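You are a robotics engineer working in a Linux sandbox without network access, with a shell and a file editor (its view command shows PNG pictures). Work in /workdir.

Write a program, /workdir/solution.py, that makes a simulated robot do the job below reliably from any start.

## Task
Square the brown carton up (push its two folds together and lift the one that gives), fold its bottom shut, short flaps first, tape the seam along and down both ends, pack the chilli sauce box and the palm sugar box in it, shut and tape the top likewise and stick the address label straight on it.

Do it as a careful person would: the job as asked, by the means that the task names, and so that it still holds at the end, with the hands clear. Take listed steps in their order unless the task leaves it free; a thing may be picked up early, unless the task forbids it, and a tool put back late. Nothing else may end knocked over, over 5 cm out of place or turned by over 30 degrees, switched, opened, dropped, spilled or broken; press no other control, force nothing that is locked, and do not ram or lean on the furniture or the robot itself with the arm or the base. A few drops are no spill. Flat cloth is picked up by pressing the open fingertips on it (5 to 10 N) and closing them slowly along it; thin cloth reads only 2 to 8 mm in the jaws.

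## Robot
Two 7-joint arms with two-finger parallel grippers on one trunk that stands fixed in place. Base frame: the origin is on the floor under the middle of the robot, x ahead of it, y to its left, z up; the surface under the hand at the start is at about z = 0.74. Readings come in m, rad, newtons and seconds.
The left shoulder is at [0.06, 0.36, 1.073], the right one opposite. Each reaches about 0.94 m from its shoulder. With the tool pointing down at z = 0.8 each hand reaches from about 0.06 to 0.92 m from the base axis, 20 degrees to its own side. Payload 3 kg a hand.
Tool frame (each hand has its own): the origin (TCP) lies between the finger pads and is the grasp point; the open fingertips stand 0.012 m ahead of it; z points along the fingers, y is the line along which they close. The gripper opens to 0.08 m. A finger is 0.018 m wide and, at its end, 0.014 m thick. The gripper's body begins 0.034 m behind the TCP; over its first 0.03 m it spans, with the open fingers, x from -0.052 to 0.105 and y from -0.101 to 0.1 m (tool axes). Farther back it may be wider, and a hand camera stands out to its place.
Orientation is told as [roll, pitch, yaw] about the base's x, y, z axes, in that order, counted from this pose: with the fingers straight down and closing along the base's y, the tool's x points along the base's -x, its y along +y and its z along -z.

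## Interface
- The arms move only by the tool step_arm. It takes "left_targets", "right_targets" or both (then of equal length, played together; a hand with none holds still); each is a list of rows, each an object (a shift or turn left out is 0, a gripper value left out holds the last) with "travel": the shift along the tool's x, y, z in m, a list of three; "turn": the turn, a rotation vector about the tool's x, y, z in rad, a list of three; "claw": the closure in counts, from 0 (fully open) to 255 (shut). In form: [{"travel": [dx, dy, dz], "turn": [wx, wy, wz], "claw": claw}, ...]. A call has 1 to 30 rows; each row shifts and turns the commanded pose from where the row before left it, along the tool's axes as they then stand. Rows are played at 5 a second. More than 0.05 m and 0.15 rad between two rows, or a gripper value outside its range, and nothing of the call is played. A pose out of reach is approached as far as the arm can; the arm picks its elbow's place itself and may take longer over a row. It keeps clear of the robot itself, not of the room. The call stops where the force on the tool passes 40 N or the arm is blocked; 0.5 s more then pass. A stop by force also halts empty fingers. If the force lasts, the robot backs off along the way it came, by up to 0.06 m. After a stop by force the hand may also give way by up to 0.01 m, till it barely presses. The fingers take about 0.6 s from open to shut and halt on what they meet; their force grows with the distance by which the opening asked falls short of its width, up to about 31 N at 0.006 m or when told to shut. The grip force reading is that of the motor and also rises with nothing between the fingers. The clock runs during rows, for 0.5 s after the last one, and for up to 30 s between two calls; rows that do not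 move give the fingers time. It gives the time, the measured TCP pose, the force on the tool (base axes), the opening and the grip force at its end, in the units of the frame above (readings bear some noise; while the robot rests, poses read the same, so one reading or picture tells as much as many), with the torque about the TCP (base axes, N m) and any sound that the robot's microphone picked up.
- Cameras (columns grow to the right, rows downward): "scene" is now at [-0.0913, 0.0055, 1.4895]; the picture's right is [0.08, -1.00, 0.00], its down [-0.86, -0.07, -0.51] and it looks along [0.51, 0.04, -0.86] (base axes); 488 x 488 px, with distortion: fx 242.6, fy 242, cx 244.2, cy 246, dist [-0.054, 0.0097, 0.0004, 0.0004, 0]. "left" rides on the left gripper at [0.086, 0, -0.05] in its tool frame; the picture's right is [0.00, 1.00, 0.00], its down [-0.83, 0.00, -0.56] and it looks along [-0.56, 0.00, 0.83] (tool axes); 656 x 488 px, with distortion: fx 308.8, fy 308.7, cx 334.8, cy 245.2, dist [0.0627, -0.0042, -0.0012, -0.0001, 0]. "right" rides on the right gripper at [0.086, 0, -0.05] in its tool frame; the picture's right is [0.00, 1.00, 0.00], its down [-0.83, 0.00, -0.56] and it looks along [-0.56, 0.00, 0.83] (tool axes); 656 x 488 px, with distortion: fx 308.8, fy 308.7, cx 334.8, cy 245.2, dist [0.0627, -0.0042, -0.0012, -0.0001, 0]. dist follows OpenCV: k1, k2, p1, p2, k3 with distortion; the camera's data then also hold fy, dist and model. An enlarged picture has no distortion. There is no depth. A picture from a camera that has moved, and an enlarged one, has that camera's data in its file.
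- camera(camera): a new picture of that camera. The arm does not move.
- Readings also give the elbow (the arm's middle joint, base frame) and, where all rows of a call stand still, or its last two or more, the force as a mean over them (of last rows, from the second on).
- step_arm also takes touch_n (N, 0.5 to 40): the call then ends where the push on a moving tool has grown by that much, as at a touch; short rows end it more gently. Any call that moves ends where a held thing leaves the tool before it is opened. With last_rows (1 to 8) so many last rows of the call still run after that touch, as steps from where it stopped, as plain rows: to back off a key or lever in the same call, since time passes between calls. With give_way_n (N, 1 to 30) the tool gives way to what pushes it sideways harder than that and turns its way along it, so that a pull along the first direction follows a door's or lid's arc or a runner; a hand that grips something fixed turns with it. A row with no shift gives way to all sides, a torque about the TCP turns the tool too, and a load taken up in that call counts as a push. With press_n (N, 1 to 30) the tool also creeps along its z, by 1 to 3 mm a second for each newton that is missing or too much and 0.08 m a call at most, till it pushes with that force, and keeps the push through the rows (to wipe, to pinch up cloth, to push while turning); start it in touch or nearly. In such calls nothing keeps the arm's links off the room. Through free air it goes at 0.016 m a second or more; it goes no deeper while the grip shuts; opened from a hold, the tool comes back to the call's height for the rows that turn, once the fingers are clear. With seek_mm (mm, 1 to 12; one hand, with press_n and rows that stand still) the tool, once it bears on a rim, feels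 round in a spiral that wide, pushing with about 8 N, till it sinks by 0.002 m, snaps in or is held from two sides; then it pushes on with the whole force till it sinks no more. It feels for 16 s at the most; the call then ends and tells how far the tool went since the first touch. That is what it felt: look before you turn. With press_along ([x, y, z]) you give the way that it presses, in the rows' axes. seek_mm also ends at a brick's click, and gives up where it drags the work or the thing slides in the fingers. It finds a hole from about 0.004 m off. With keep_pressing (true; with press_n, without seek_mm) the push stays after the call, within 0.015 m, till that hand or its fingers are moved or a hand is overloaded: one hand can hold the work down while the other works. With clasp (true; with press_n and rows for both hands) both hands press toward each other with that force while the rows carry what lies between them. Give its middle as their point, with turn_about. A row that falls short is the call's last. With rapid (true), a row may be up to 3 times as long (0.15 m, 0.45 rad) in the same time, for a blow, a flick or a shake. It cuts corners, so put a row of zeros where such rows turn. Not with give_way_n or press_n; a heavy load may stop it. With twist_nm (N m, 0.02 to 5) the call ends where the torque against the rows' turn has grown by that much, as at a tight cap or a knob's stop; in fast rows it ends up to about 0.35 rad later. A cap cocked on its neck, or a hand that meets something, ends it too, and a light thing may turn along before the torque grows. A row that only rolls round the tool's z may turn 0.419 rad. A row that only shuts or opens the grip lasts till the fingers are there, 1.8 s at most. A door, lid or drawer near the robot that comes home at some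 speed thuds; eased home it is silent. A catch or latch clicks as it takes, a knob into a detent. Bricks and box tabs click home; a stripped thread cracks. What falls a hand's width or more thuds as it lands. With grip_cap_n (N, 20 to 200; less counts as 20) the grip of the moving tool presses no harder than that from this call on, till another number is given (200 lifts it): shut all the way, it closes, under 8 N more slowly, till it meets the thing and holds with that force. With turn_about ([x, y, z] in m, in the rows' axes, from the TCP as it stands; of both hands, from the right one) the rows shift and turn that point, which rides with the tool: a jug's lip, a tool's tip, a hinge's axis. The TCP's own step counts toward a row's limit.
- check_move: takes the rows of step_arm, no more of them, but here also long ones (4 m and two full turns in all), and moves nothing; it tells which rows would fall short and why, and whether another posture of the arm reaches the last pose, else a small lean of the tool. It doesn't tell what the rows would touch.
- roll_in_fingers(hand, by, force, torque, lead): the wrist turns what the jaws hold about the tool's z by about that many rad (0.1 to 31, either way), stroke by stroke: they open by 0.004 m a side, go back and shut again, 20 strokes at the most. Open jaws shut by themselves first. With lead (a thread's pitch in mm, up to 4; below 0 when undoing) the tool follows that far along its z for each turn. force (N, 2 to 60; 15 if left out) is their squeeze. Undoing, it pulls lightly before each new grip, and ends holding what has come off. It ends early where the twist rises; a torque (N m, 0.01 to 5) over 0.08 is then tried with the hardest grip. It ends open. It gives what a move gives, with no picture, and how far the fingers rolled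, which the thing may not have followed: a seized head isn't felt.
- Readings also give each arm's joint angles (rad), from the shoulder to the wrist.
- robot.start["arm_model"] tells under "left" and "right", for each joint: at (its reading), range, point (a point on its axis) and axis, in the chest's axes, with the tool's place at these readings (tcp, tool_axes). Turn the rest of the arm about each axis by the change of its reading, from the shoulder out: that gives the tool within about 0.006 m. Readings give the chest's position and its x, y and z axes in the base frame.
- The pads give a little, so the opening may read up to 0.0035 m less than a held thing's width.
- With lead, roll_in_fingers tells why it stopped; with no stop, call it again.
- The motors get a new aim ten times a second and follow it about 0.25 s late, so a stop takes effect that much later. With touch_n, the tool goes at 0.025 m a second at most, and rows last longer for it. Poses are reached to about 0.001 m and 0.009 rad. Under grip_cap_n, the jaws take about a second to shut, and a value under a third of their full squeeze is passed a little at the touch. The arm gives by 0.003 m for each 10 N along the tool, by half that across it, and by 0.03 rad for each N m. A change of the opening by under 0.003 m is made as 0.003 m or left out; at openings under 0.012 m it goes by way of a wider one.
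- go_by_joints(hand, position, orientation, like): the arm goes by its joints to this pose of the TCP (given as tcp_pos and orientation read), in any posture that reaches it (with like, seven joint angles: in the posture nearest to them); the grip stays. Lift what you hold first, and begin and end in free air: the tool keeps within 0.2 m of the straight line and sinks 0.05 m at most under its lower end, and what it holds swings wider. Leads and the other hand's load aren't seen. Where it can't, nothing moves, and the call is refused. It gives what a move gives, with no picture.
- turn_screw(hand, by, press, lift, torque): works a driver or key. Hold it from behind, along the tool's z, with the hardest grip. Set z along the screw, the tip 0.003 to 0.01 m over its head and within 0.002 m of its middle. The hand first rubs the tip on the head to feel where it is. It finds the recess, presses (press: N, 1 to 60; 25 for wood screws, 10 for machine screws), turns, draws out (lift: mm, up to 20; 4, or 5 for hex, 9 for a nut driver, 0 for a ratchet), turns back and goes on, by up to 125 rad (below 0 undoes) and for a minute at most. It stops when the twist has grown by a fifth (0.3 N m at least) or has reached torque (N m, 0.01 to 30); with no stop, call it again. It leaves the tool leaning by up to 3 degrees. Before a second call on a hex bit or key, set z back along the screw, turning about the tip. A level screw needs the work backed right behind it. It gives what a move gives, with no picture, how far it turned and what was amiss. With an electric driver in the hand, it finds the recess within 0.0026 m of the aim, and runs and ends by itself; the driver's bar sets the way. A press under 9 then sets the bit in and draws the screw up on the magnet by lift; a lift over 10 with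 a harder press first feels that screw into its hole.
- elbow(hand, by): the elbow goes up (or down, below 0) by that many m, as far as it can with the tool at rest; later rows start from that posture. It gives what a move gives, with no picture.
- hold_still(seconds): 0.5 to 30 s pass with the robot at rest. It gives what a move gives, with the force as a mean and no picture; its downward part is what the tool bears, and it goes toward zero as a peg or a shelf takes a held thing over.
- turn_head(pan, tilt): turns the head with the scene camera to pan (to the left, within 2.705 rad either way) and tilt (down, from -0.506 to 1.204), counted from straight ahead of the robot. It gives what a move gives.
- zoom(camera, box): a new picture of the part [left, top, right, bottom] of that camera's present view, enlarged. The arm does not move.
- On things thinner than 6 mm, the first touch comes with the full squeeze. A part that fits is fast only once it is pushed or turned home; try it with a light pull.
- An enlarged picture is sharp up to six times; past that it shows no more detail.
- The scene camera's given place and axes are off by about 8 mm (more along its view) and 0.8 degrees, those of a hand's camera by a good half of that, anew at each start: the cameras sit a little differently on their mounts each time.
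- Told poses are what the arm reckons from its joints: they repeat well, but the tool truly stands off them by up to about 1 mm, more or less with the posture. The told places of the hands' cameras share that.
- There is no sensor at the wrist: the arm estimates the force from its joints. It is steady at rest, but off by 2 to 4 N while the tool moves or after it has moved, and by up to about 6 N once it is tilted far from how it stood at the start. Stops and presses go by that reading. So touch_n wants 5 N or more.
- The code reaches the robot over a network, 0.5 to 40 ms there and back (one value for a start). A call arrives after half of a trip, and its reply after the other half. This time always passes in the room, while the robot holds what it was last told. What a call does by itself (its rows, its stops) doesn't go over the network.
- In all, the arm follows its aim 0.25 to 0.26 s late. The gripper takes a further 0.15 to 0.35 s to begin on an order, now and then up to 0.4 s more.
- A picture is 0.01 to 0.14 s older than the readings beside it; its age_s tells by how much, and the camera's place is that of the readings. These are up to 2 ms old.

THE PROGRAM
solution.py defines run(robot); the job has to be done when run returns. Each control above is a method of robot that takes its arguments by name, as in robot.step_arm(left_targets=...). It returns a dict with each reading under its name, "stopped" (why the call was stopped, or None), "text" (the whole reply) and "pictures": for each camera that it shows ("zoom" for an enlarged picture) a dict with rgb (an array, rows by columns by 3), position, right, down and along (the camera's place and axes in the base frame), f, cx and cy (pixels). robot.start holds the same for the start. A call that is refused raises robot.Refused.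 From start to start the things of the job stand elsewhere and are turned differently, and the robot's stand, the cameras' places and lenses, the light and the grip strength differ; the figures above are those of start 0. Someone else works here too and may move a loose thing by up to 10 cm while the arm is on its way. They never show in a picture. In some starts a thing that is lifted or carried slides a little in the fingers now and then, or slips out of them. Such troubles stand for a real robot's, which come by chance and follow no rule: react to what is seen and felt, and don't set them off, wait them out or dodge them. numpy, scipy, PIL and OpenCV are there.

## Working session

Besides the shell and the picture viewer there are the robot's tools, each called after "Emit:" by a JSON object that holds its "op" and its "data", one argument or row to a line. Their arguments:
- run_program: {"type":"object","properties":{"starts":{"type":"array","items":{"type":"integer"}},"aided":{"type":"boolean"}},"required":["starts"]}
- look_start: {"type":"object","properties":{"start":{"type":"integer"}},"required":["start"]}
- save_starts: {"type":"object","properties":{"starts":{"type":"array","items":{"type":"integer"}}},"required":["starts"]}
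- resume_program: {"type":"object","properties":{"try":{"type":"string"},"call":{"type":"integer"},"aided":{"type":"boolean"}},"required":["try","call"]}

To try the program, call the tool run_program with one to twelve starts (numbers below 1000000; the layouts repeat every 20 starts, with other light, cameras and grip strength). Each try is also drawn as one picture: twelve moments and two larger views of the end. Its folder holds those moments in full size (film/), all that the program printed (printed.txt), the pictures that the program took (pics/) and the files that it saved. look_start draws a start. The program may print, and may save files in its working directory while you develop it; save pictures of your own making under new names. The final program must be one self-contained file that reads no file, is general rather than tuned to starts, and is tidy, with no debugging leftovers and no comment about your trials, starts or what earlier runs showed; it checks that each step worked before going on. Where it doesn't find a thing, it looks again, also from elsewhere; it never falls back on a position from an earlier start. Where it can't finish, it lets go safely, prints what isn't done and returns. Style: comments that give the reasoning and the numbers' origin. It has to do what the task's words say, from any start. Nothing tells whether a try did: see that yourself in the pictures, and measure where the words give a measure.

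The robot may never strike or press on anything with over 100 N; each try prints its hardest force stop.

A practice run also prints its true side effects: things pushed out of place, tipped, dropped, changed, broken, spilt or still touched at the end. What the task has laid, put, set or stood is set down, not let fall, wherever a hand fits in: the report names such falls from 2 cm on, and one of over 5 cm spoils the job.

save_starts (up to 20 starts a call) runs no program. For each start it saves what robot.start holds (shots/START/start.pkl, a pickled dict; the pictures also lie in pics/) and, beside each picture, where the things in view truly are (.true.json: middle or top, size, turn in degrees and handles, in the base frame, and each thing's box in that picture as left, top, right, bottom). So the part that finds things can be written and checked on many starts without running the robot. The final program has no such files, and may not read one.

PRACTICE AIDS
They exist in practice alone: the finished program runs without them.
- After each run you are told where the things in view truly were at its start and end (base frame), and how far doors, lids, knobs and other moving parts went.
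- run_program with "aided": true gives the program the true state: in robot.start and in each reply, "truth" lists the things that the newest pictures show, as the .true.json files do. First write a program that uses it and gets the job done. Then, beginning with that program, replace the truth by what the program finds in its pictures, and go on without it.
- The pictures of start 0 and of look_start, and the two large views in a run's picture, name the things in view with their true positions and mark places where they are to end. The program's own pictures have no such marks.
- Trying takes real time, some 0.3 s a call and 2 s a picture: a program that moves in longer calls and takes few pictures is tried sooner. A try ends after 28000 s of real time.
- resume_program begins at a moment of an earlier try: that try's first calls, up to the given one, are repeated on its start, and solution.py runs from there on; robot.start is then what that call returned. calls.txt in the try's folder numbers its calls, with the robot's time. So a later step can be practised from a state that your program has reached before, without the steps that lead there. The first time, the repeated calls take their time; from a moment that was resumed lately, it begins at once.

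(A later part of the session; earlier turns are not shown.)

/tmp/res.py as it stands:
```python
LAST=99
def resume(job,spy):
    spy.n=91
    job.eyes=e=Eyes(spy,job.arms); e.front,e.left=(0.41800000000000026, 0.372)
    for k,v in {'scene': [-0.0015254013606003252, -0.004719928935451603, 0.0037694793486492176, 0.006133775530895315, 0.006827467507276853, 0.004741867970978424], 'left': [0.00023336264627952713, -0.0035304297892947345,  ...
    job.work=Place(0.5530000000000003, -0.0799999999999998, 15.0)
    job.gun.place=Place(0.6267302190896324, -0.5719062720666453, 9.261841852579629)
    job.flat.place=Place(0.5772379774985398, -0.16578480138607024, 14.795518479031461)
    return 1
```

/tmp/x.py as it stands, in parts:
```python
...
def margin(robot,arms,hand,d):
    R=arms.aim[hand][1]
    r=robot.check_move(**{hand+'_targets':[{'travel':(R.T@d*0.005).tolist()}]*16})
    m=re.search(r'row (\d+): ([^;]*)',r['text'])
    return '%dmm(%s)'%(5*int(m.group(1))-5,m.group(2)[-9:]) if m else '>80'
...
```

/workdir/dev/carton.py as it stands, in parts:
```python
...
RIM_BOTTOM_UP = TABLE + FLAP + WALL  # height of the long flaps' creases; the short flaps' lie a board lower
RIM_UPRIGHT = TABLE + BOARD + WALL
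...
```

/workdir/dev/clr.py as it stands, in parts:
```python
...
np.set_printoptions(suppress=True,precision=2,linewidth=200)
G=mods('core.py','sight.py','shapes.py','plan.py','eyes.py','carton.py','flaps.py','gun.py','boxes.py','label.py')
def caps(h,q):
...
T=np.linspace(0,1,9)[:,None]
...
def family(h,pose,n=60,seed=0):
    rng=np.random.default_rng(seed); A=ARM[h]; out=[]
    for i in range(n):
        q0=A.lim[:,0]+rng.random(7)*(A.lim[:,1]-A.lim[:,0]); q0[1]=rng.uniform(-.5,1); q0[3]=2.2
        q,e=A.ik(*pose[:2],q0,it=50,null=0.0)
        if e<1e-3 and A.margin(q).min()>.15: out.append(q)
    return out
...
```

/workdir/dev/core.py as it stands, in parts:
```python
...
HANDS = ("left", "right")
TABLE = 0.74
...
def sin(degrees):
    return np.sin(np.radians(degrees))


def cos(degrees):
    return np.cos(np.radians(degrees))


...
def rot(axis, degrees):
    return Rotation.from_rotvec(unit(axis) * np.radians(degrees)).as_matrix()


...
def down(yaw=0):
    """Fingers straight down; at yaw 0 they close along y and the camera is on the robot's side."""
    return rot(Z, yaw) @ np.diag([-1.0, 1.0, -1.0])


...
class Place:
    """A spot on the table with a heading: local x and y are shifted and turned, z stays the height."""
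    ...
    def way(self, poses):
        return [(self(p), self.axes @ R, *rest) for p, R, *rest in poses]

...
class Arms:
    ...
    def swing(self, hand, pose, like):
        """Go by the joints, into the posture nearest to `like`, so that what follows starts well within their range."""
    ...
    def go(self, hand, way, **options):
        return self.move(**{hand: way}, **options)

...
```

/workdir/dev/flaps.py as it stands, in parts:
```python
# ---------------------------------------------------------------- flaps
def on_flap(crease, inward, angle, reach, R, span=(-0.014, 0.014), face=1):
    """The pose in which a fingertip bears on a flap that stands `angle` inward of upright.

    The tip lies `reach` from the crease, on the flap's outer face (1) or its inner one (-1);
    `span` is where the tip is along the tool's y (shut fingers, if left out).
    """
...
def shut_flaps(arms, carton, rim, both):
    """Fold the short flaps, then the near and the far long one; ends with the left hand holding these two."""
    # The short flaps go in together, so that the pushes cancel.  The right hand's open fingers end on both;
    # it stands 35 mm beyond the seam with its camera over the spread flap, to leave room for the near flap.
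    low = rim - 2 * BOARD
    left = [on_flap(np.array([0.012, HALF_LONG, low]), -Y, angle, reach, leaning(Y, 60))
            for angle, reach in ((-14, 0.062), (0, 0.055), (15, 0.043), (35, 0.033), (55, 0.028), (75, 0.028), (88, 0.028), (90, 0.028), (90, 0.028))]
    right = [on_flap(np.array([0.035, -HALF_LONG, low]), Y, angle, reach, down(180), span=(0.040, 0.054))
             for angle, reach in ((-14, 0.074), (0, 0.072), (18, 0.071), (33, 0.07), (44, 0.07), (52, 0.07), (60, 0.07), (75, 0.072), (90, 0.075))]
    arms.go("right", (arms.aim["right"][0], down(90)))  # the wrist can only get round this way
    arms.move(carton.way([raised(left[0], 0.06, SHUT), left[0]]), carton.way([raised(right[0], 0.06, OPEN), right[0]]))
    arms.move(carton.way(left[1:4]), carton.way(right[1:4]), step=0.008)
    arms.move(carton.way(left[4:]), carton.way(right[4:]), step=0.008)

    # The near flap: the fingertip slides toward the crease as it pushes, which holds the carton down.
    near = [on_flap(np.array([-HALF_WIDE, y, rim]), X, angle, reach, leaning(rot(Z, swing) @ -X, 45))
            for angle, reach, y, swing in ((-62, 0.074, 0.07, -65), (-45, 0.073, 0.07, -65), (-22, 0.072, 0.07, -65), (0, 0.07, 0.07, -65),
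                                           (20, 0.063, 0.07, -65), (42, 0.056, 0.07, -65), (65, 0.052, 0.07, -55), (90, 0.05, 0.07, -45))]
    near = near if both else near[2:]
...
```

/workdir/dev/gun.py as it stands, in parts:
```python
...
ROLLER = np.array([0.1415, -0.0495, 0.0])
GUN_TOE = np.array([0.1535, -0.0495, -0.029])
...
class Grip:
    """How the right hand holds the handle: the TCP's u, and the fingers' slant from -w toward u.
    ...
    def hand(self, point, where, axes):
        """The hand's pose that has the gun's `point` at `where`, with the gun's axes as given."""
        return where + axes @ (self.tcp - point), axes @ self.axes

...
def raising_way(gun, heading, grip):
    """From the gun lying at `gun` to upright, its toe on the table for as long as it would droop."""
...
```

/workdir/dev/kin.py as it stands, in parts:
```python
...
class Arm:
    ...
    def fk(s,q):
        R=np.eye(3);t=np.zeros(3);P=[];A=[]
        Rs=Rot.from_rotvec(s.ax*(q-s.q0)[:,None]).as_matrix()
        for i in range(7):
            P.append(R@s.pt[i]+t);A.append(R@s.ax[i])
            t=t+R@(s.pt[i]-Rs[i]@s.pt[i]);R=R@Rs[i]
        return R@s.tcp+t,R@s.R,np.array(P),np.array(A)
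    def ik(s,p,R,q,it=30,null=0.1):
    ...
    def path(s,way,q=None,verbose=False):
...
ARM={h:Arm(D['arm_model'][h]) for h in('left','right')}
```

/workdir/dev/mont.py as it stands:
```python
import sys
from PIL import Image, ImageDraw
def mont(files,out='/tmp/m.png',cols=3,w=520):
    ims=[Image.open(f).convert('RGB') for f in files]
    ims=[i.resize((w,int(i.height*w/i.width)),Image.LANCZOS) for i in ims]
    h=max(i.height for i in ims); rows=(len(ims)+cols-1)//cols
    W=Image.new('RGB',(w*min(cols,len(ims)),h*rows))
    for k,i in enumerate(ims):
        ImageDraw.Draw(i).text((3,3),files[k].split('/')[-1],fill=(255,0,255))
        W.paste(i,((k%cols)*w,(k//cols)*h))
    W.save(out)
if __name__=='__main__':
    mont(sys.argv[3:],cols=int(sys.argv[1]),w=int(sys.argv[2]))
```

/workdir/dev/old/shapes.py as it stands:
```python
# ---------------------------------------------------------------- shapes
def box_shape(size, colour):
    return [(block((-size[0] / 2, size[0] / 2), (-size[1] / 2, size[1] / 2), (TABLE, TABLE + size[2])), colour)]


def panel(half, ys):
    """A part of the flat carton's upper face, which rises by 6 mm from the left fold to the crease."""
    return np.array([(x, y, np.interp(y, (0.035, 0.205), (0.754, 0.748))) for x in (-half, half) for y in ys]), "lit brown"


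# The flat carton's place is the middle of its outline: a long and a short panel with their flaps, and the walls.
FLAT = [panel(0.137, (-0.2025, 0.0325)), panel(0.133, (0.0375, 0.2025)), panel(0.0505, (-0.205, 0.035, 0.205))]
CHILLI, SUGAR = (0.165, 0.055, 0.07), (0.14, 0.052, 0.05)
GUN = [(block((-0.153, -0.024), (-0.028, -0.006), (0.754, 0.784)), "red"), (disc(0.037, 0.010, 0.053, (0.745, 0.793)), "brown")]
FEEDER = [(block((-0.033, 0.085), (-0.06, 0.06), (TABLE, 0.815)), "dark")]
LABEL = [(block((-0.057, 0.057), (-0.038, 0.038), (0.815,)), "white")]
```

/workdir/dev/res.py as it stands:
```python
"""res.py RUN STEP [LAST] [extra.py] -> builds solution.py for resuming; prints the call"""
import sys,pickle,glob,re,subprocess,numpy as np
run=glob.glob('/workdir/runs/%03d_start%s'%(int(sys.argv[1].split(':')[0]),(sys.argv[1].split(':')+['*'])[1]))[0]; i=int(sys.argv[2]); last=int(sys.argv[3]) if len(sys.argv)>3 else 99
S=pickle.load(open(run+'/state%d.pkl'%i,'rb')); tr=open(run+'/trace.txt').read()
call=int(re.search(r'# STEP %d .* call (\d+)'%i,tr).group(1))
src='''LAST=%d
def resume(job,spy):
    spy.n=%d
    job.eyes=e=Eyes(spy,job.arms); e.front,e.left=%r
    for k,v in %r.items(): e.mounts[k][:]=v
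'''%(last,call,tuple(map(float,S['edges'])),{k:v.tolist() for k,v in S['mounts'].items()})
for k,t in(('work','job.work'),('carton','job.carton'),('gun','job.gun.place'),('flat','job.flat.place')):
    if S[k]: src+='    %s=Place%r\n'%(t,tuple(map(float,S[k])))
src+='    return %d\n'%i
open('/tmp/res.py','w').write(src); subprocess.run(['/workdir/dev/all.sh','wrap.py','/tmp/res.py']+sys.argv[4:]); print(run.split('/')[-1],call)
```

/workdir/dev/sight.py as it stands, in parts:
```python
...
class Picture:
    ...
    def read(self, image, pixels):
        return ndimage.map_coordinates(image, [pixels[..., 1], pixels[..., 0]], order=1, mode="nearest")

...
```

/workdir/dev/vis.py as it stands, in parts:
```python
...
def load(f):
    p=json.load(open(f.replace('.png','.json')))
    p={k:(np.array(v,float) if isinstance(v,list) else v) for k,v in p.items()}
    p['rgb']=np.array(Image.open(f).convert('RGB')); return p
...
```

```bash
cd /workdir/dev; head -22 ../runs/080_start24/printed.txt
```

```text
(0.46, -0.08, 15) 0.93
   nat [ 0.5  0.1  0.1  2.3 -0.   0.7 -2.8] outer 45 [-0.3 -0.3  1.1  2.8 -0.5 -0.4  0.6] >80 (need 40)
   nat [ 0.5  0.1  0.1  2.3 -0.   0.7 -2.8] outer 38 [ 0.9 -0.1 -0.2  2.6 -1.6 -0.1  1.5] >80 (need 40)
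   nat [ 0.5  0.1  0.1  2.3 -0.   0.7 -2.8] inner 45 [-0.3 -1.2  1.5  2.7  2.   0.7 -1.1] >80 (need 40)
   out [-0.8  0.8  1.5  2.2 -0.9  1.1 -2.2] outer 45 [-0.3 -0.3  1.1  2.8 -0.5 -0.4  0.6] >80 (need 40)
   out [-0.8  0.8  1.5  2.2 -0.9  1.1 -2.2] outer 38 [ 0.9 -0.1 -0.2  2.6 -1.5 -0.1  1.4] >80 (need 40)
   out [-0.8  0.8  1.5  2.2 -0.9  1.1 -2.2] inner 45 [-0.3 -1.2  1.5  2.7  2.   0.7 -1.1] >80 (need 40)
(0.46, -0.08, 15) 0.85
   nat outer 45 [ 0.  -0.6  0.   2.6  0.   1.1  0.1] it found no way there; nothing moved
   nat [ 0.5  0.3  0.1  2.3 -0.   0.5 -2.8] outer 38 [-1.2 -0.2  2.1  2.8 -0.3 -0.4  0.4] >80 (need 40)
   nat [ 0.5  0.3  0.1  2.3 -0.   0.5 -2.8] inner 45 [-0.5 -0.8  1.7  2.6  2.4  0.5 -1.6] >80 (need 40)
   out outer 45 [ 0.  -0.6  0.   2.6  0.   1.1  0.1] it found no way there; nothing moved
   out [-0.7  0.9  1.3  2.2 -1.1  1.  -2.1] outer 38 [-1.2 -0.2  2.1  2.8 -0.3 -0.4  0.4] >80 (need 40)
   out [-0.7  0.9  1.3  2.2 -1.1  1.  -2.1] inner 45 [-0.5 -0.8  1.7  2.6  2.4  0.5 -1.6] >80 (need 40)
(0.605, -0.11, 15) 0.93
   nat [ 0.4  0.4  0.   1.9 -0.   0.9 -3. ] outer 45 [ 1.4  0.2 -0.5  2.2  1.9  0.  -1.8] >80 (need 40)
   nat [ 0.4  0.4  0.   1.9 -0.   0.9 -3. ] outer 38 [ 1.7  0.2 -0.8  2.3  1.3  0.1 -1.2] >80 (need 40)
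   nat [ 0.4  0.4  0.   1.9 -0.   0.9 -3. ] inner 45 [-0.9 -0.9  1.7  2.3  2.   0.7 -1.4] >80 (need 40)
   out [-0.6  0.9  1.3  1.8 -1.   1.2 -2.4] outer 45 [ 1.4  0.2 -0.5  2.2  1.9  0.  -1.8] >80 (need 40)
   out [-0.6  0.9  1.3  1.8 -1.   1.2 -2.4] outer 38 [ 1.7  0.2 -0.8  2.3  1.3  0.1 -1.1] >80 (need 40)
   out [-0.6  0.9  1.3  1.8 -1.   1.2 -2.4] inner 45 [-0.9 -0.9  1.7  2.3  2.   0.7 -1.4] >80 (need 40)
(0.605, -0.11, 15) 0.85
```

```bash
cd /workdir/dev; python3 - <<'E'
s=open('flaps.py').read()
s=s.replace('''# ---------------------------------------------------------------- flaps
''','''# ---------------------------------------------------------------- flaps
# For folding, the left elbow goes in and the right one out, which keeps the two wrists apart over the carton.
FOLD_POSTURE = {"left": (-0.9, -0.8, 1.7, 2.4, 2.0, 0.9, -1.8), "right": (-0.7, 0.9, 1.3, 2.1, -1.1, 1.1, -2.2)}


''')
s=s.replace('''    arms.go("right", (arms.aim["right"][0], down(90)))  # the wrist can only get round this way
''','''    for hand, way, y in zip(HANDS, (left, right), (0.26, -0.28)):
        arms.swing(hand, (carton(0, y, 1.1), carton.axes @ way[0][1]), FOLD_POSTURE[hand])
''')
open('flaps.py','w').write(s)
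E
python3 res.py 79 2
```

```text
1339 /workdir/solution.py
079_start24 139
```

Emit:
{"op": "resume_program", "data": {
  "try": "079_start24",
  "call": 139,
  "aided": true
}}

```text
start 24: the program ran to its end; ended at 234 s after 29 calls; force stops 0; side effects: kit carton back bottom is still touched; kit carton front bottom is still touched; kit tape gun is still touched; picture: runs/081_start24/film.png
truly, at the start (base frame, m): brown carton middle [0.605, -0.145, 0.742], turned -90.0 degrees; chilli sauce box middle [0.504, 0.037, 0.775], turned -7.0 degrees; brown carton inside top [0.56, -0.145, 0.828], turned -90.0 degrees; palm sugar box middle [0.49, 0.192, 0.765], turned -154.0 degrees; address label middle [0.725, 0.105, 0.815], turned -90.0 degrees; brown carton back wall middle [0.605, -0.315, 0.752], turned to 178.0 degrees (shut 90.0, open 0.0); brown carton back top flap middle [0.699, -0.315, 0.752], turned to 0.0 degrees (shut 90.0, open 0.0); brown carton back bottom flap middle [0.511, -0.315, 0.752], turned to 0.0 degrees (shut 90.0, open 0.0); label feeder middle [0.751, 0.105, 0.777], turned -90.0 degrees; brown carton left wall middle [0.605, -0.11, 0.749], turned to 2.0 degrees (shut 90.0, open 0.0); brown carton front top flap middle [0.699, -0.145, 0.742], turned to 0.0 degrees (shut 90.0, open 0.0); brown carton front bottom flap middle [0.511, -0.145, 0.742], turned to 0.0 degrees (shut 90.0, open 0.0); brown carton left top flap middle [0.695, -0.11, 0.749], turned to 0.0 degrees (shut 90.0, open 0.0); brown carton left bottom flap middle [0.515, -0.11, 0.749], turned to 0.0 degrees (shut 90.0, open 0.0); red tape gun middle [0.624, -0.571, 0.769], turned 10.0 degrees; leaflet middle [0.964, -0.23, 0.873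], turned -90.0 degrees
truly, at the end (base frame, m): brown carton middle [0.462, -0.098, 0.876], turned -79.0 degrees; chilli sauce box middle [0.713, 0.258, 0.775], turned -30.0 degrees; brown carton inside top [0.547, -0.081, 0.921], turned -79.0 degrees; palm sugar box middle [0.518, 0.301, 0.765], turned -180.0 degrees; address label middle [0.725, 0.105, 0.815], turned -90.0 degrees; brown carton left bottom flap middle [0.531, -0.007, 0.923], turned to 89.7 degrees (shut 90.0, open 0.0); brown carton left wall middle [0.524, 0.035, 0.876], turned to 88.0 degrees (shut 90.0, open 0.0); brown carton front bottom flap middle [0.504, -0.09, 0.927], turned to 89.5 degrees (shut 90.0, open 0.0); brown carton back bottom flap middle [0.591, -0.078, 0.927], turned to 89.9 degrees (shut 90.0, open 0.0); brown carton back wall middle [0.633, -0.07, 0.876], turned to 92.0 degrees (shut 90.0, open 0.0); brown carton left top flap middle [0.524, 0.035, 0.787], turned to 0.0 degrees (shut 90.0, open 0.0); brown carton right bottom flap middle [0.565, -0.161, 0.923], turned to 89.7 degrees (shut 90.0, open 0.0); red tape gun middle [0.614, -0.6, 0.873], turned 100.0 degrees; brown carton front top flap middle [0.462, -0.098, 0.783], turned to -0.6 degrees (shut 90.0, open 0.0); brown carton back top flap middle [0.632, -0.07, 0.783], turned to 1.6 degrees (shut 90.0, open 0.0); brown carton right wall middle [0.572, -0.203, 0.876], turned to 88.0 degrees (shut 90.0, open 0.0)
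truly, parts that move: brown carton back wall turns from 90 (shut) to 0 (open) degrees: 178 at the start, 45 to 178 on the way, 92 at the end; brown carton back top flap turns from 90 (shut) to 0 (open) degrees: 0 at the start, 0 to 3 on the way, 1.6 at the end; brown carton back bottom flap turns from 90 (shut) to 0 (open) degrees: 0 at the start, -88.1 to 89.9 on the way, 89.9 at the end; brown carton left wall turns from 90 (shut) to 0 (open) degrees: 2 at the start, 2 to 135 on the way, 88 at the end; brown carton front top flap turns from 90 (shut) to 0 (open) degrees: 0 at the start, -1.6 to 1.4 on the way, -0.6 at the end; brown carton front bottom flap turns from 90 (shut) to 0 (open) degrees: 0 at the start, -2 to 89.6 on the way, 89.5 at the end; brown carton left top flap turns from 90 (shut) to 0 (open) degrees: 0 at the start, 0 to 0 on the way, 0 at the end; brown carton left bottom flap turns from 90 (shut) to 0 (open) degrees: 0 at the start, 0 to 89.7 on the way, 89.7 at the end
TROUBLE call 168 the gun is no longer held upright [('<lambda>', 1144), ('tape', 1204), ('strip', 1217), ('w', 1296), ('see_grip', 938)]
```

```bash
cd /workdir/dev; cut -c1-210 ../runs/081_start24/trace.txt; ls ../runs/081_start24/pics
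```

```text
140 175 turn  __init__:536 
141 camera  __init__:537 scene
# STEP 2 fold its bottom shut call 141
142 178 go_b  shut_flaps:860 l[0.489 0.168 1.1  ] F[-2. -0.  2.] w0.0400 q[-0.7 -0.5  0.7  2.6  1.5  1.3 -2.1] 
143 183 go_b  shut_flaps:860 r[ 0.619 -0.356  1.1  ] F[-0.  1. -0.] w0.0000 q[-1.4  0.8  1.7  1.9 -0.8  1.4 -2.8] 
144 185 step  shut_flaps:861 l[0.526 0.069 0.986] F[-3. -2.  3.] w0.0000 q[-0.7  0.1  1.2  2.4  1.7  0.7 -2.3] r[ 0.611 -0.174  1.005] F[-0.  0.  0.] w0.0801 q[-0.9  0.8  1.5  2.  -0.8  1.2 -2.5] 
145 187 step  shut_flaps:862 l[0.536 0.033 0.96 ] F[-4.  4. 14.] w0.0000 q[-0.6  0.3  1.1  2.3  1.7  0.5 -2.4] r[ 0.598 -0.12   0.998] F[ 1. -4.  0.] w0.0801 q[-0.8  0.8  1.4  2.  -0.8  1.2 -2.4] 
146 190 step  shut_flaps:863 l[0.539 0.02  0.939] F[-0.  1.  6.] w0.0000 q[-0.5  0.4  1.1  2.3  1.7  0.4 -2.5] r[ 0.586 -0.076  0.938] F[-1. -4.  4.] w0.0801 q[-0.6  0.8  1.3  2.  -0.9  1.1 -2.3] 
147 193 step  shut_flaps:872 l[ 0.402 -0.041  0.995] F[-0. -0.  2.] w0.0000 q[-0.5 -0.6  1.5  2.5  2.   0.4 -1.5] 
148 196 step  shut_flaps:873 l[ 0.472 -0.024  0.989] F[-2. -1. 12.] w0.0000 q[-0.8 -0.6  1.6  2.4  2.   0.5 -1.6] 
149 199 step  shut_flaps:875 r[ 0.669 -0.138  1.048] F[-2. -1.  0.] w0.0601 q[-0.7  0.7  1.2  1.7 -0.4  1.1 -1.2] 
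150 201 step  shut_flaps:876 l[ 0.492 -0.021  0.945] F[-2. -5.  9.] w0.0000 q[-1.  -0.8  1.9  2.3  2.1  0.3 -1.3] 
151 202 step  shut_flaps:883 r[ 0.715 -0.124  0.98 ] F[-0. -1. -0.] w0.0601 q[-0.5  0.8  1.   1.5 -0.5  1.1 -1.2] 
152 205 step  shut_flaps:884 r[ 0.629 -0.145  1.015] F[ 1. -2. -1.] w0.0603 q[-0.8  0.6  1.3  1.9 -0.4  1.  -1.2] 
153 209 step  shut_flaps:885 r[ 0.571 -0.16   0.945] F[-1. -0.  7.] w0.0598 q[-0.9  0.6  1.3  2.2 -0.4  0.8 -1.2] 
154 210 step  shut_flaps:887 l[ 0.467 -0.006  0.983] F[-1. -1.  1.] w0.0000 q[-0.8 -0.6  1.7  2.4  2.   0.2 -1.3] 
155 212 step shut_flaps hold_seam:895 l[0.528 0.012 0.951] F[0. 0. 1.] w0.0603 q[-1.3 -0.6  1.9  2.2  1.1  0.8 -1.5] 
156 213 step shut_flaps hold_seam:897 l[0.528 0.012 0.944] F[-0.  2. 11.] w0.0598 q[-1.3 -0.6  1.9  2.2  1.2  0.8 -1.5] 
157 214 step  shut_flaps:889 r[ 0.578 -0.188  1.023] F[-0.  0. -2.] w0.0601 q[-1.2  0.5  1.5  2.1 -0.3  1.  -1.3] 
158 215 step  withdraw:217 r[ 0.578 -0.189  1.05 ] F[ 0. -0. -2.] w0.0601 q[-1.2  0.5  1.6  2.1 -0.3  1.  -1.3] 
159 218 go_b  withdraw:218 r[ 0.45 -0.5   1.08] F[-1.  2. -1.] w0.0601 q[-0.2 -0.4 -0.2  2.5 -0.1  1.1 -0.3] 
160 zoom loc locate:618 scene
# locate shut carton (0.5479, -0.0833, 11.1 deg) err 0.5 0.6 0.1 0.53
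# STEP 3 tape its bottom call 160
161 220 step approach look_down:558 r[ 0.551 -0.585  0.96 ] F[ 1. -2.  2.] w0.0601 q[-0.2  0.1 -0.2  2.2  0.   0.8 -0.6] 
162 camera approach look_down:559 right
# approach gun (0.6271, -0.5714, 10.3 deg) err 3.0 -0.9 0.3 0.75
163 222 step strip take_gun:959 r[ 0.537 -0.606  0.81 ] F[-2.  1. -0.] w0.0601 q[-0.4  0.4 -0.1  2.3  2.   0.5 -2.5] 
164 224 step strip take_gun:960 r[ 0.537 -0.605  0.775] F[-2.  1.  1.] w0.0601 q[-0.4  0.5 -0.1  2.3  2.1  0.6 -2.6] 
165 226 step strip take_gun:960 r[ 0.537 -0.605  0.775] F[-2.  2.  0.] w0.0220 q[-0.4  0.5 -0.1  2.3  2.1  0.6 -2.6] 
166 232 step strip take_gun:961 r[ 0.625 -0.624  1.008] F[ 1.  0. -4.] w0.0220 q[-0.3  0.2 -0.2  2.3 -0.6  0.  -2.5] 
167 234 step strip take_gun:961 r[ 0.613 -0.632  1.03 ] F[-2.  6. -5.] w0.0244 q[-1.9  0.8  1.4  2.3 -0.6  0.2 -3.6] 
168 camera strip see_grip:934 right
167_zoom.json
167_zoom.png
169_scene.json
169_scene.png
191_zoom.json
191_zoom.png
194_right.json
194_right.png
201_right.json
201_right.png
```

```bash
cd /workdir/dev; rm -f /tmp/m.png; R=../runs/081_start24; python3 mont.py 2 640 $R/pics/201_right.png $R/film/11_*.png $R/pics/191_zoom.png $R/pics/194_right.png; grep -n "raising_way" -A16 old/gun.py | head -60
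```

```text
15:def raising_way(gun, heading):
16-    """From the gun lying at `gun` to upright, its toe on the table for as long as it would droop."""
17-    toe = gun(*GUN_TOE[:2], TABLE + 0.0005)
18-    pivot = np.array([min(toe[0], 0.64), toe[1], toe[2]])
19-    way = []
20-    for pitch, swing, slide, lift in ((0, 0, 0, 0), (10, 0, 0.2, 0), (20, 0, 0.45, 0), (30, 0, 0.7, 0), (40, 0, 1, 0),
21-                                      (48, 0.1, 1, 0), (55, 0.2, 1, 0), (61, 0.3, 1, 0), (66, 0.4, 1, 0), (70, 0.5, 1, 0.001),
22-                                      (76, 0.65, 1, 0.008), (83, 0.8, 1, 0.02), (90, 1, 1, 0.04)):
23-        axes = rot(Z, gun.yaw + swing * (heading + 180 - gun.yaw)) @ rot(Y, pitch)
24-        way.append(gun_hand(GUN_TOE, toe + slide * (pivot - toe) + lift * Z, axes))
25-    return way
26-
27-
28-def taping_pose(carton, top, y, z, beta, slant=45):
29-    """The roller's axis at `y` along the seam and `z` over the top, the handle `beta` ahead of upright."""
30-    axes = np.column_stack([(0, -sin(beta), -cos(beta)), (0, -cos(beta), sin(beta)), -X])
31-    return carton.way([gun_hand(ROLLER, np.array([0, y, top + z]), axes, slant)])[0]
--
35:    way = raising_way(gun, heading)
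36-    p, R = way[0]
37-    arms.go("right", [(at_height(arms.aim["right"][0], 1.08), arms.aim["right"][1]), (at_height(p, 1.0), R, claw(0.06)), (p + 0.05 * Z, R)])
38-    arms.go("right", (p, R), step=0.01)
39-    arms.grip("right", SHUT); gk(arms,'gripped'); arms.robot.camera(camera='right')
40-    arms.go("right", way[1:], step=0.03); gk(arms,'up'); arms.robot.camera(camera='right'); joints(arms,'right')
41-
42-
43-def hold_seam(arms, carton, top):
44-    pose = on_flap(np.array([0, 0.095, top - 2 * BOARD]), -X, 90, 0, leaning(Y, 20))
45-    arms.go("left", carton.way([raised(pose, 0.06, claw(0.06)), raised(pose, 0.005)]))
46-    arms.go("left", carton.way([raised(pose, -0.004)]), step=0.003)
47-
48-
49-def lay_strip(arms, carton, top, until):
50-    def roll(*points, step):
51-        arms.go("right", [taping_pose(carton, top, *point) for point in points], step=step)
--
73:    arms.go("right", raising_way(gun, heading)[::-1], step=0.03)
74-    arms.grip("right", claw(0.06))
75-    arms.go("right", [arms.shifted("right", 0.1 * Z), (at_height(arms.aim["right"][0], 1.05), down(gun.yaw))])
```

View /tmp/m.png

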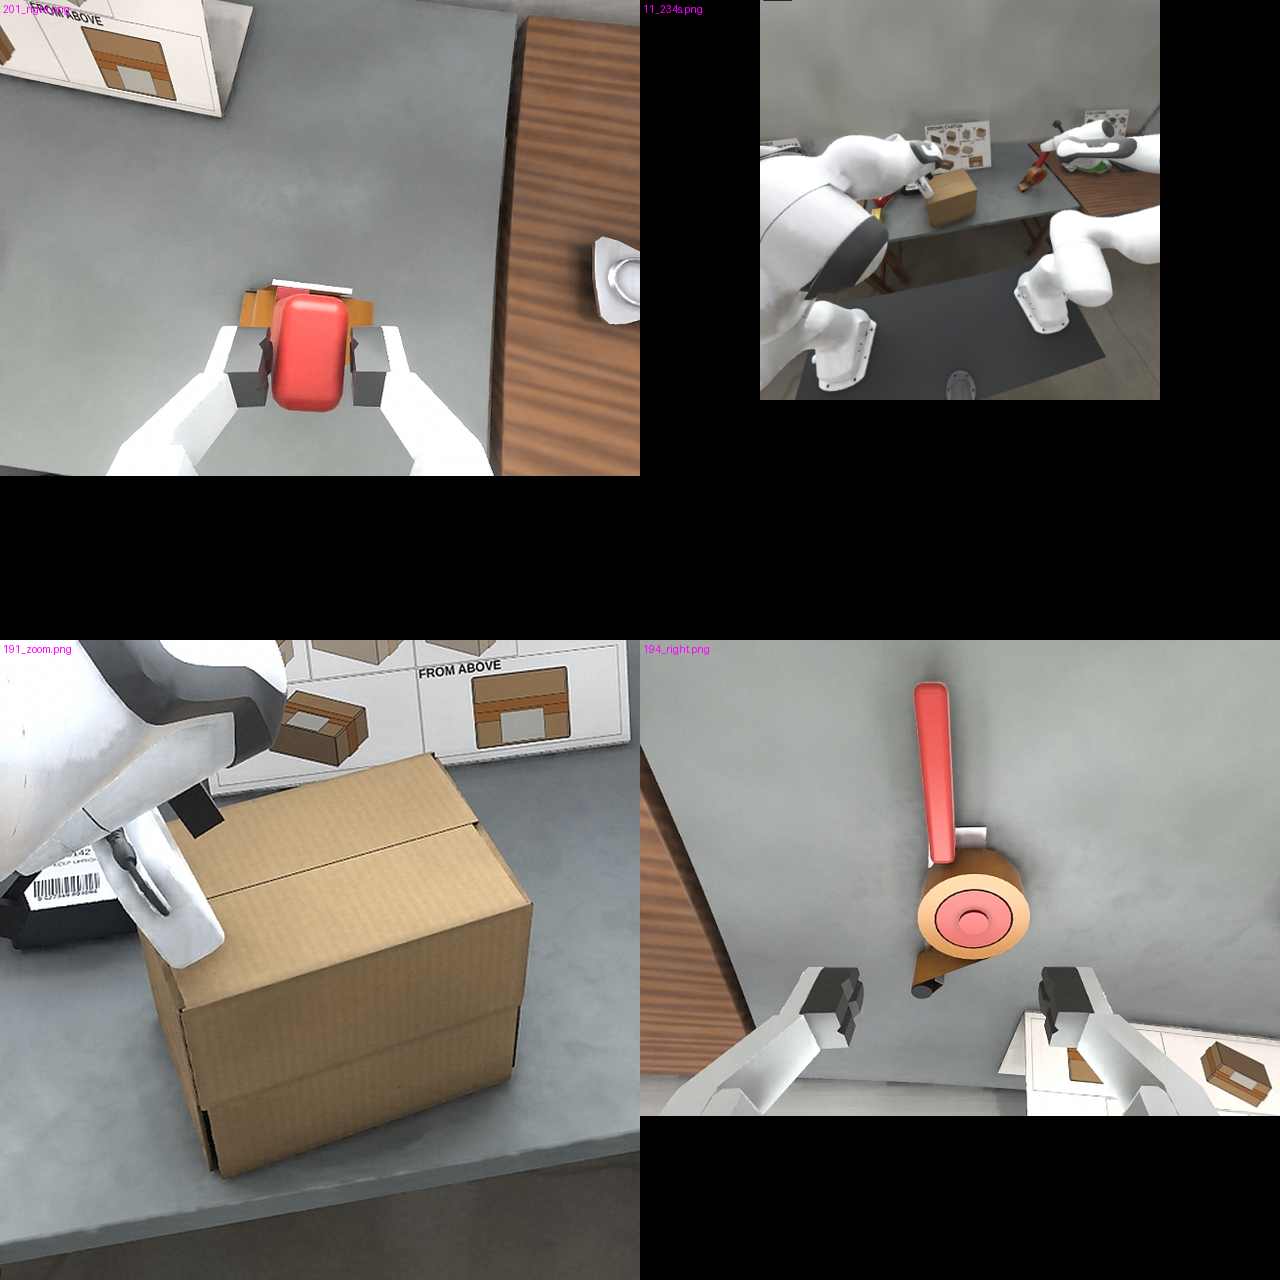

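```bash
cd /workdir/dev; cat > /tmp/k5.py <<'E'
import sys; sys.path.insert(0,'/workdir/dev')
from clr import *
globals().update({k:G[k] for k in('Place','raising_way','Grip','ROLLER','RIM_BOTTOM_UP','RIM_UPRIGHT','sin','cos')})
L=pickle.load(open('layouts.pkl','rb')); print([L[i]['gun'] for i in range(20)])
def tp(C,rim,y,z,lean): return C.way([Grip().hand(ROLLER,np.array([0,y,rim+.004+z]),np.column_stack([(0,-sin(lean),-cos(lean)),(0,-cos(lean),sin(lean)),-X]))])[0]
way=raising_way(Place(0.627,-0.571,10.3),11,Grip()); C=Place(.548,-.083,11)
for n,p in [('pick',way[0]),('40',way[4]),('66',way[8]),('up',way[-1]),('wall',tp(C,RIM_BOTTOM_UP,-.136,-.04,-62)),('end',tp(C,RIM_BOTTOM_UP,.11,.01,5))]:
    print(n,p[0],'z',p[1][:,2],'x',p[1][:,0]); seen=[]
    for q in sorted(family('right',p,70),key=lambda q:q[4]):
        e=ARM['right'].fk(q)[2]
        if e[3][2]>1.05 and abs(q[0])<1.6 and all(np.abs(q[3:]-s[3:]).max()>.35 for s in seen): seen.append(q); print('  ',np.round(q,1),e[3])
E
python3 /tmp/k5.py; grep -h -B1 "right q" ../runs/07[0-5]*/printed.txt | cut -c1-200 | head -12
```

```text
[(0.589, -0.509, 16.0), (0.695, -0.485, 22.0), (np.float64(0.6938528746265467), np.float64(-0.5266959641959382), np.float64(10.896259411404825)), (np.float64(0.6537182762162846), np.float64(-0.5853778154041739), np.float64(8.80668657962102)), (0.624, -0.571, 10.0), (0.624, -0.521, 10.0), (np.float64(0.7749408304690593), np.float64(-0.5593267363390234), np.float64(10.03427117785659)), (0.648, -0.433, 4.0), (0.622, -0.462, 30.0), (0.574, -0.571, 10.0), (np.float64(0.6032775053477827), np.float64(-0.6938320704059152), np.float64(8.880303388031091)), (np.float64(0.6934304980533215), np.float64(-0.6719411452456518), np.float64(1.3034496789663828)), (0.569, -0.564, 7.0), (np.float64(0.5903912330689197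), np.float64(-0.6937819025098436), np.float64(3.970918488163833)), (np.float64(0.5873756005830273), np.float64(-0.6501053346728212), np.float64(-16.29667955533307)), (0.636, -0.573, 13.0), (0.653, -0.632, 28.0), (0.574, -0.645, -8.0), (0.621, -0.54, 2.0), (0.522, -0.624, 13.0)]
pick [ 0.54 -0.6   0.77] z [ 0.67  0.12 -0.73] x [-0.72 -0.13 -0.68]
   [-1.6  1.1  0.8  2.  -2.6 -0.1  1.3] [ 0.11 -0.66  1.18]
   [ 1.4 -1.2 -2.2  2.1 -2.1  0.1  0.6] [ 0.06 -0.68  1.13]
   [-1.5  0.9  0.7  2.4 -0.5 -0.4 -0.8] [ 0.15 -0.64  1.22]
   [-0.9  0.6  0.3  2.2  2.   0.4 -2.8] [ 0.23 -0.52  1.3 ]
   [ 0.   0.6 -0.5  2.3  2.1  0.7 -2.5] [ 0.3 -0.4  1.3]
   [-1.4  0.8  0.9  2.1  2.3  0.  -3.3] [ 0.17 -0.61  1.25]
   [ 0.6  1.  -1.1  2.4  2.3  1.2 -2.2] [ 0.34 -0.25  1.2 ]
40 [ 0.47 -0.59  0.93] z [ 0.05  0.01 -1.  ] x [-0.98 -0.18 -0.05]
   [ 1.1 -1.4 -1.5  2.4 -1.4  1.4  0.2] [-0.01 -0.67  1.14]
   [ 1.  -0.9 -1.6  2.4 -1.1  1.   0. ] [ 0.01 -0.61  1.27]
   [ 1.  -0.4 -1.6  2.5 -0.6  0.7 -0.3] [ 0.06 -0.51  1.36]
   [ 0.6 -0.  -1.2  2.5  0.   0.6 -0.7] [ 0.12 -0.41  1.39]
   [ 1.1  0.7 -1.6  2.4  1.   1.  -1.4] [ 0.23 -0.22  1.31]
   [ 1.   1.3 -1.7  2.4  1.4  1.4 -1.6] [ 0.29 -0.15  1.17]
66 [ 0.6  -0.66  0.98] z [-0.05 -0.39 -0.92] x [-0.12 -0.91  0.39]
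   [-1.6  1.4  1.7  1.9 -1.7  1.8 -1.1] [ 0.14 -0.67  1.15]
   [ 1.6 -0.9 -1.7  1.9 -1.4  1.4 -1.1] [ 0.14 -0.62  1.26]
   [-1.4  0.5  1.   2.  -1.   1.1 -1.3] [ 0.17 -0.52  1.34]
   [-0.6  0.3  0.2  2.  -0.6  0.8 -1.5] [ 0.2  -0.44  1.36]
   [ 0.3  0.3 -0.8  2.  -0.2  0.7 -1.7] [ 0.23 -0.37  1.35]
   [ 0.7  0.6 -1.2  2.   0.3  0.8 -2. ] [ 0.27 -0.29  1.32]
up [ 0.61 -0.63  1.03] z [ 0.72  0.14 -0.68] x [0.67 0.13 0.73]
   [ 1.2 -1.3 -1.6  2.2 -1.4  0.6 -3.1] [ 0.02 -0.67  1.16]
   [ 1.2 -0.9 -1.7  2.3 -0.9  0.2 -3.4] [ 0.04 -0.62  1.26]
   [ 1.4 -0.3 -1.8  2.3  1.   0.3  1.6] [ 0.12 -0.49  1.37]
   [-0.5  0.1 -0.   2.2  1.3  0.5  1.4] [ 0.16 -0.41  1.38]
   [ 0.8  0.6 -1.5  2.2  1.7  1.   1.3] [ 0.24 -0.29  1.34]
   [ 0.8  1.1 -1.7  2.2  2.   1.4  1.4] [ 0.31 -0.21  1.22]
wall [ 0.61 -0.44  0.97] z [ 0.6   0.73 -0.32] x [ 0.79 -0.5   0.34]
   [-1.5  0.5  1.2  2.3  1.3  0.8  1.9] [ 0.14 -0.53  1.34]
   [-0.6  0.2  0.2  2.3  1.6  1.1  1.9] [ 0.19 -0.43  1.37]
   [ 0.7  0.5 -1.2  2.3  1.8  1.6  1.9] [ 0.25 -0.3   1.33]
end [0.52 0.01 1.18] z [ 0.73  0.08 -0.68] x [0.66 0.19 0.73]
   [-0.5  1.5  2.1  2.2 -2.   1.9 -1.9] [ 0.37 -0.45  1.15]
   [-1.   0.6  2.   2.2 -1.4  1.1 -1.8] [ 0.21 -0.44  1.35]
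   [ 1.3 -0.2 -0.5  2.2 -1.   0.7 -1.9] [ 0.1  -0.36  1.4 ]
left q [ 1.3   0.54 -0.82  2.34  2.14  1.09 -2.5 ] elbow [0.17 0.17 1.32]
right q [ 0.63  0.44 -0.11  2.09  0.08  0.62 -2.92] elbow [ 0.23 -0.25  1.32]
--
up slant 44.5 handle in tool [ 0.0012 -0.0005  0.0085] F [ 0.3 -1.1 -3. ] w 0.0221
right q [-1.88  0.72  1.45  2.39 -1.13  0.11 -2.97] elbow [ 0.07 -0.59  1.3 ]
right q [-1.78  1.62  1.26  2.28 -0.67  0.43 -3.21] elbow [ 0.07 -0.68  1.03]
--
up slant 46.5 handle in tool [ 0.0031 -0.      0.0037] F [ 0.  -0.5 -3.8] w 0.0221
right q [-1.86  0.67  1.42  2.4  -1.11  0.06 -2.95] elbow [ 0.08 -0.58  1.31]
--
left q [ 1.43  0.49 -0.78  2.23  1.19  0.57 -1.64] elbow [0.15 0.17 1.32]
right q [-1.81  0.86  1.45  2.5  -1.    0.1  -2.85] elbow [ 0.08 -0.62  1.27]
```

```bash
cd /workdir/dev; cat > /tmp/k6.py <<'E'
import sys; sys.path.insert(0,'/workdir/dev')
from clr import *
globals().update({k:G[k] for k in('Place','Grip','ROLLER','GUN_TOE','RIM_BOTTOM_UP','RIM_UPRIGHT','sin','cos','TABLE')})
F=rot(Z,180)
def tp(g,C,rim,y,z,lean): return C.way([g.hand(ROLLER,np.array([0,y,rim+.004+z]),np.column_stack([(0,-sin(lean),-cos(lean)),(0,-cos(lean),sin(lean)),-X]))])[0]
g=Grip(); g.axes=g.axes@F
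gun=Place(0.627,-0.571,10.3); toe=gun(*GUN_TOE[:2],TABLE); C=Place(.548,-.083,11)
piv=np.array([.64,toe[1],toe[2]])
def gp(pitch,yaw,t): return g.hand(GUN_TOE,t,rot(Z,yaw)@rot(Y,pitch))
for n,p in [('pick',gp(0,10,toe)),('40',gp(40,10,piv)),('40/+50',gp(40,60,piv)),('40/-50',gp(40,-40,piv)),('up',gp(90,191,piv+.04*Z)),('wall',tp(g,C,RIM_BOTTOM_UP,-.136,-.04,-62)),('walltop',tp(g,C,RIM_UPRIGHT,-.136,-.04,-62)),('start',tp(g,C,RIM_BOTTOM_UP,-.12,.01,5)),('end',tp(g,C,RIM_BOTTOM_UP,.11,.01,5))]:
    print(n,p[0],'z',p[1][:,2],'x',p[1][:,0]); seen=[]
    for q in sorted(family('right',p,70),key=lambda q:q[4]):
        e=ARM['right'].fk(q)[2]
        if e[3][2]>1.2 and abs(q[0])<1.6 and all(np.abs(q[3:]-s[3:]).max()>.35 for s in seen): seen.append(q); print('  ',np.round(q,1),e[3])
E
python3 /tmp/k6.py
```

```text
pick [ 0.54 -0.6   0.77] z [ 0.67  0.12 -0.73] x [0.72 0.13 0.68]
   [-1.6  1.   0.9  2.5 -0.  -0.4  1.9] [ 0.13 -0.65  1.2 ]
   [-0.7  0.5  0.2  2.2  2.1  0.4  0.4] [ 0.25 -0.49  1.31]
   [-1.3  0.7  0.8  2.2  2.1  0.1  0.1] [ 0.19 -0.59  1.27]
   [ 0.3  0.7 -0.8  2.3  2.2  0.9  0.8] [ 0.32 -0.34  1.27]
40 [ 0.47 -0.59  0.93] z [ 0.05  0.01 -1.  ] x [0.98 0.17 0.05]
   [ 1.  -1.1 -1.5  2.4 -1.2  1.2 -3. ] [-0.01 -0.64  1.23]
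   [ 1.  -0.5 -1.6  2.5 -0.7  0.7 -3.4] [ 0.06 -0.53  1.35]
   [ 1.   1.1 -1.6  2.4  1.2  1.2  1.6] [ 0.27 -0.17  1.23]
40/+50 [ 0.53 -0.72  0.93] z [ 0.03  0.05 -1.  ] x [0.5  0.86 0.05]
   [ 1.5 -0.6 -2.1  2.  -0.6  0.9  1.8] [ 0.11 -0.58  1.31]
   [-1.3  0.4  0.7  2.  -0.3  0.8  1.6] [ 0.16 -0.52  1.34]
   [-0.1  0.4 -0.5  2.   0.3  0.8  1.2] [ 0.23 -0.43  1.34]
   [ 0.3  0.6 -1.1  2.   0.8  1.   0.9] [ 0.29 -0.36  1.31]
40/-50 [ 0.53 -0.46  0.93] z [ 0.04 -0.03 -1.  ] x [ 0.76 -0.64  0.05]
   [ 1.4 -0.6 -1.6  2.4 -0.9  0.9 -2. ] [ 0.11 -0.56  1.33]
   [ 1.5 -0.3 -1.7  2.5 -0.5  0.7 -2.3] [ 0.13 -0.46  1.38]
   [-0.7  0.   0.5  2.5 -0.1  0.6 -2.6] [ 0.15 -0.38  1.39]
   [ 1.3  0.5 -1.5  2.4  0.7  0.7 -3.1] [ 0.17 -0.24  1.35]
up [ 0.61 -0.63  1.03] z [ 0.72  0.14 -0.68] x [-0.67 -0.13 -0.73]
   [ 1.2 -1.1 -1.7  2.2 -1.2  0.4 -0. ] [ 0.03 -0.66  1.21]
   [ 1.3 -0.5 -1.7  2.3  0.5  0.1 -1.2] [ 0.09 -0.54  1.35]
   [ 1.4 -0.3 -1.8  2.3  1.   0.3 -1.6] [ 0.12 -0.49  1.37]
   [-0.4  0.1 -0.1  2.2  1.3  0.5 -1.8] [ 0.16 -0.41  1.38]
   [ 0.8  0.9 -1.6  2.2  1.8  1.2 -1.8] [ 0.28 -0.24  1.28]
wall [ 0.61 -0.44  0.97] z [ 0.6   0.73 -0.32] x [-0.79  0.5  -0.34]
   [ 1.5 -0.7 -1.8  2.3  1.1  0.6 -1.1] [ 0.12 -0.58  1.3 ]
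   [-1.1  0.3  0.7  2.3  1.5  1.  -1.3] [ 0.17 -0.46  1.36]
   [ 0.5  0.3 -1.   2.3  1.7  1.4 -1.3] [ 0.22 -0.35  1.36]
   [ 0.8  0.7 -1.4  2.3  2.   1.7 -1.2] [ 0.27 -0.25  1.3 ]
walltop [ 0.61 -0.44  0.89] z [ 0.6   0.73 -0.32] x [-0.79  0.5  -0.34]
   [ 1.6 -1.  -1.9  2.3  0.9  0.4 -1.2] [ 0.13 -0.65  1.21]
   [-1.4  0.7  1.   2.3  1.3  0.7 -1.4] [ 0.18 -0.57  1.29]
   [-0.7  0.4  0.3  2.3  1.6  1.  -1.4] [ 0.23 -0.47  1.33]
   [ 0.3  0.5 -0.7  2.3  1.8  1.4 -1.4] [ 0.28 -0.35  1.32]
   [ 0.7  0.9 -1.2  2.3  2.1  1.8 -1.3] [ 0.31 -0.25  1.25]
start [ 0.57 -0.21  1.18] z [ 0.73  0.08 -0.68] x [-0.66 -0.19 -0.73]
   [-1.6  1.   2.1  2.4 -1.5  1.   1. ] [ 0.13 -0.6   1.28]
   [ 1.1 -0.6 -0.8  2.4 -1.2  0.5  0.9] [ 0.06 -0.49  1.37]
   [ 0.5 -0.4 -0.2  2.5 -0.7  0.3  0.6] [ 0.02 -0.4   1.39]
   [-0.1 -0.4  0.4  2.5  0.1  0.2  0. ] [-0.   -0.32  1.39]
   [-0.4 -0.5  0.7  2.5  0.6  0.2 -0.4] [-0.01 -0.26  1.38]
   [-0.7 -0.7  1.   2.5  1.1  0.4 -0.7] [-0.02 -0.19  1.34]
end [0.52 0.01 1.18] z [ 0.73  0.08 -0.68] x [-0.66 -0.19 -0.73]
   [-0.7  1.1  2.   2.2 -1.8  1.6  1.3] [ 0.32 -0.47  1.23]
   [-1.2  0.4  2.1  2.2 -1.3  0.9  1.3] [ 0.16 -0.41  1.38]
   [ 0.6 -0.2  0.1  2.2 -0.9  0.6  1.1] [ 0.08 -0.34  1.4 ]
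   [-0.3 -0.4  1.   2.3 -0.4  0.4  0.8] [ 0.02 -0.27  1.39]
   [-0.7 -0.9  1.3  2.2  0.8  0.5 -0. ] [-0.05 -0.15  1.29]
```

```bash
cd /workdir/dev; cat > /tmp/k7.py <<'E'
import sys; sys.path.insert(0,'/workdir/dev')
from clr import *
from multiprocessing import Pool
globals().update({k:G[k] for k in('Place','Grip','ROLLER','GUN_TOE','RIM_BOTTOM_UP','RIM_UPRIGHT','sin','cos','TABLE')})
L=pickle.load(open('layouts.pkl','rb'))
def tp(g,C,rim,y,z,lean): return C.way([g.hand(ROLLER,np.array([0,y,rim+.004+z]),np.column_stack([(0,-sin(lean),-cos(lean)),(0,-cos(lean),sin(lean)),-X]))])[0]
def rway(gun,heading,g,S):
    toe=gun(*GUN_TOE[:2],TABLE); piv=np.array([min(toe[0],.66),toe[1],toe[2]])
    return [g.hand(GUN_TOE,toe+min(1,p/40)*(piv-toe)+(p>80)*.03*Z,rot(Z,gun.yaw+np.interp(p,*S)*(heading+180-gun.yaw))@rot(Y,p)) for p in (0,10,20,30,40,50,60,70,80,90)]
def walk(A,way,q):
    p0,Ra=A.fk(q)[:2]; worst=(9,0,0); E=0
    for i,(p,R) in enumerate(way):
        rv=Rot.from_matrix(Ra.T@R).as_rotvec(); n=int(max(np.linalg.norm(p-p0)/0.06,np.linalg.norm(rv)/0.25))+1
        for j in range(1,n+1):
            q,e=A.ik(p0+(p-p0)*j/n,Ra@Rot.from_rotvec(rv*j/n).as_matrix(),q,it=10,null=0); m=A.margin(q); E=max(E,e)
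            if m.min()<worst[0]: worst=(round(float(m.min()),2),int(m.argmin()+1),i)
        p0,Ra=p,R
    return q,worst,E
def one(a):
    i,w,rim,slant,S,like=a; A=ARM['right']; g=Grip(slant=slant); g.axes=g.axes@rot(Z,180); C=Place(*w)
    way=rway(Place(*L[i]['gun']),C.yaw,g,S); q=A.ik(*way[0],np.array(like,float),null=0,it=60)[0]
    t=[tp(g,C,rim,*p) for p in((-.166,-.04,-30),(-.136,-.04,-62),(-.136,.014,-55),(-.12,.018,5),(.112,.01,5),(-.2,.04,-10))]
    q,worst,E=walk(A,way+t+way[::-1],q); return worst,round(float(E),3),i,w
if __name__=='__main__':
    cases=[(4,(.55,-.08,15)),(19,(.44,-.2,10)),(14,(.5,-.1,15)),(6,(.605,-.11,15)),(8,(.46,-.05,20)),(17,(.47,-.24,5)),(11,(.58,-.22,15))]
    with Pool(2) as P:
      for slant in (43,33):
        for S in (((0,40,90),(0,.2,1)),((0,40,90),(0,.33,1))):
          for like in ((0.3,0.7,-0.8,2.3,2.2,0.9,0.8),(0.6,1.0,-1.1,2.4,2.3,1.2,0.9)):
            r=P.map(one,[(i,w,rim,slant,S,like) for i,w in cases for rim in(RIM_BOTTOM_UP,RIM_UPRIGHT)])
            print(slant,S[1],like[0],sorted(r)[:3],max(x[1] for x in r),flush=True)
E
time python3 /tmp/k7.py
```

```text
43 (0, 0.2, 1) 0.3 [((0.07, 4, 14), 0.0, 19, (0.44, -0.2, 10)), ((0.15, 4, 14), 0.0, 17, (0.47, -0.24, 5)), ((0.19, 4, 13), 0.0, 19, (0.44, -0.2, 10))] 0.0
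43 (0, 0.2, 1) 0.6 [((0.0, 2, 14), 0.0, 19, (0.44, -0.2, 10)), ((0.0, 2, 14), 0.001, 17, (0.47, -0.24, 5)), ((0.0, 3, 18), 0.027, 11, (0.58, -0.22, 15))] 0.027
43 (0, 0.33, 1) 0.3 [((0.06, 4, 13), 0.0, 19, (0.44, -0.2, 10)), ((0.12, 4, 14), 0.0, 17, (0.47, -0.24, 5)), ((0.18, 4, 13), 0.0, 19, (0.44, -0.2, 10))] 0.0
43 (0, 0.33, 1) 0.6 [((0.0, 2, 14), 0.0, 19, (0.44, -0.2, 10)), ((0.0, 2, 14), 0.036, 19, (0.44, -0.2, 10)), ((0.09, 2, 14), 0.0, 8, (0.46, -0.05, 20))] 0.036
33 (0, 0.2, 1) 0.3 [((0.0, 1, 13), 0.092, 17, (0.47, -0.24, 5)), ((0.0, 1, 13), 0.621, 4, (0.55, -0.08, 15)), ((0.0, 3, 13), 0.101, 17, (0.47, -0.24, 5))] 0.963
33 (0, 0.2, 1) 0.6 [((0.0, 2, 14), 0.661, 17, (0.47, -0.24, 5)), ((0.0, 5, 13), 0.003, 8, (0.46, -0.05, 20)), ((0.0, 5, 13), 0.034, 4, (0.55, -0.08, 15))] 0.661
33 (0, 0.33, 1) 0.3 [((0.0, 1, 13), 0.204, 8, (0.46, -0.05, 20)), ((0.0, 3, 13), 0.34, 8, (0.46, -0.05, 20)), ((0.0, 5, 13), 0.477, 6, (0.605, -0.11, 15))] 0.562
33 (0, 0.33, 1) 0.6 [((0.0, 2, 14), 0.286, 17, (0.47, -0.24, 5)), ((0.0, 3, 18), 0.193, 11, (0.58, -0.22, 15)), ((0.0, 3, 18), 0.391, 4, (0.55, -0.08, 15))] 0.477
real	0m11.234s
user	0m19.384s
sys	0m0.106s
```

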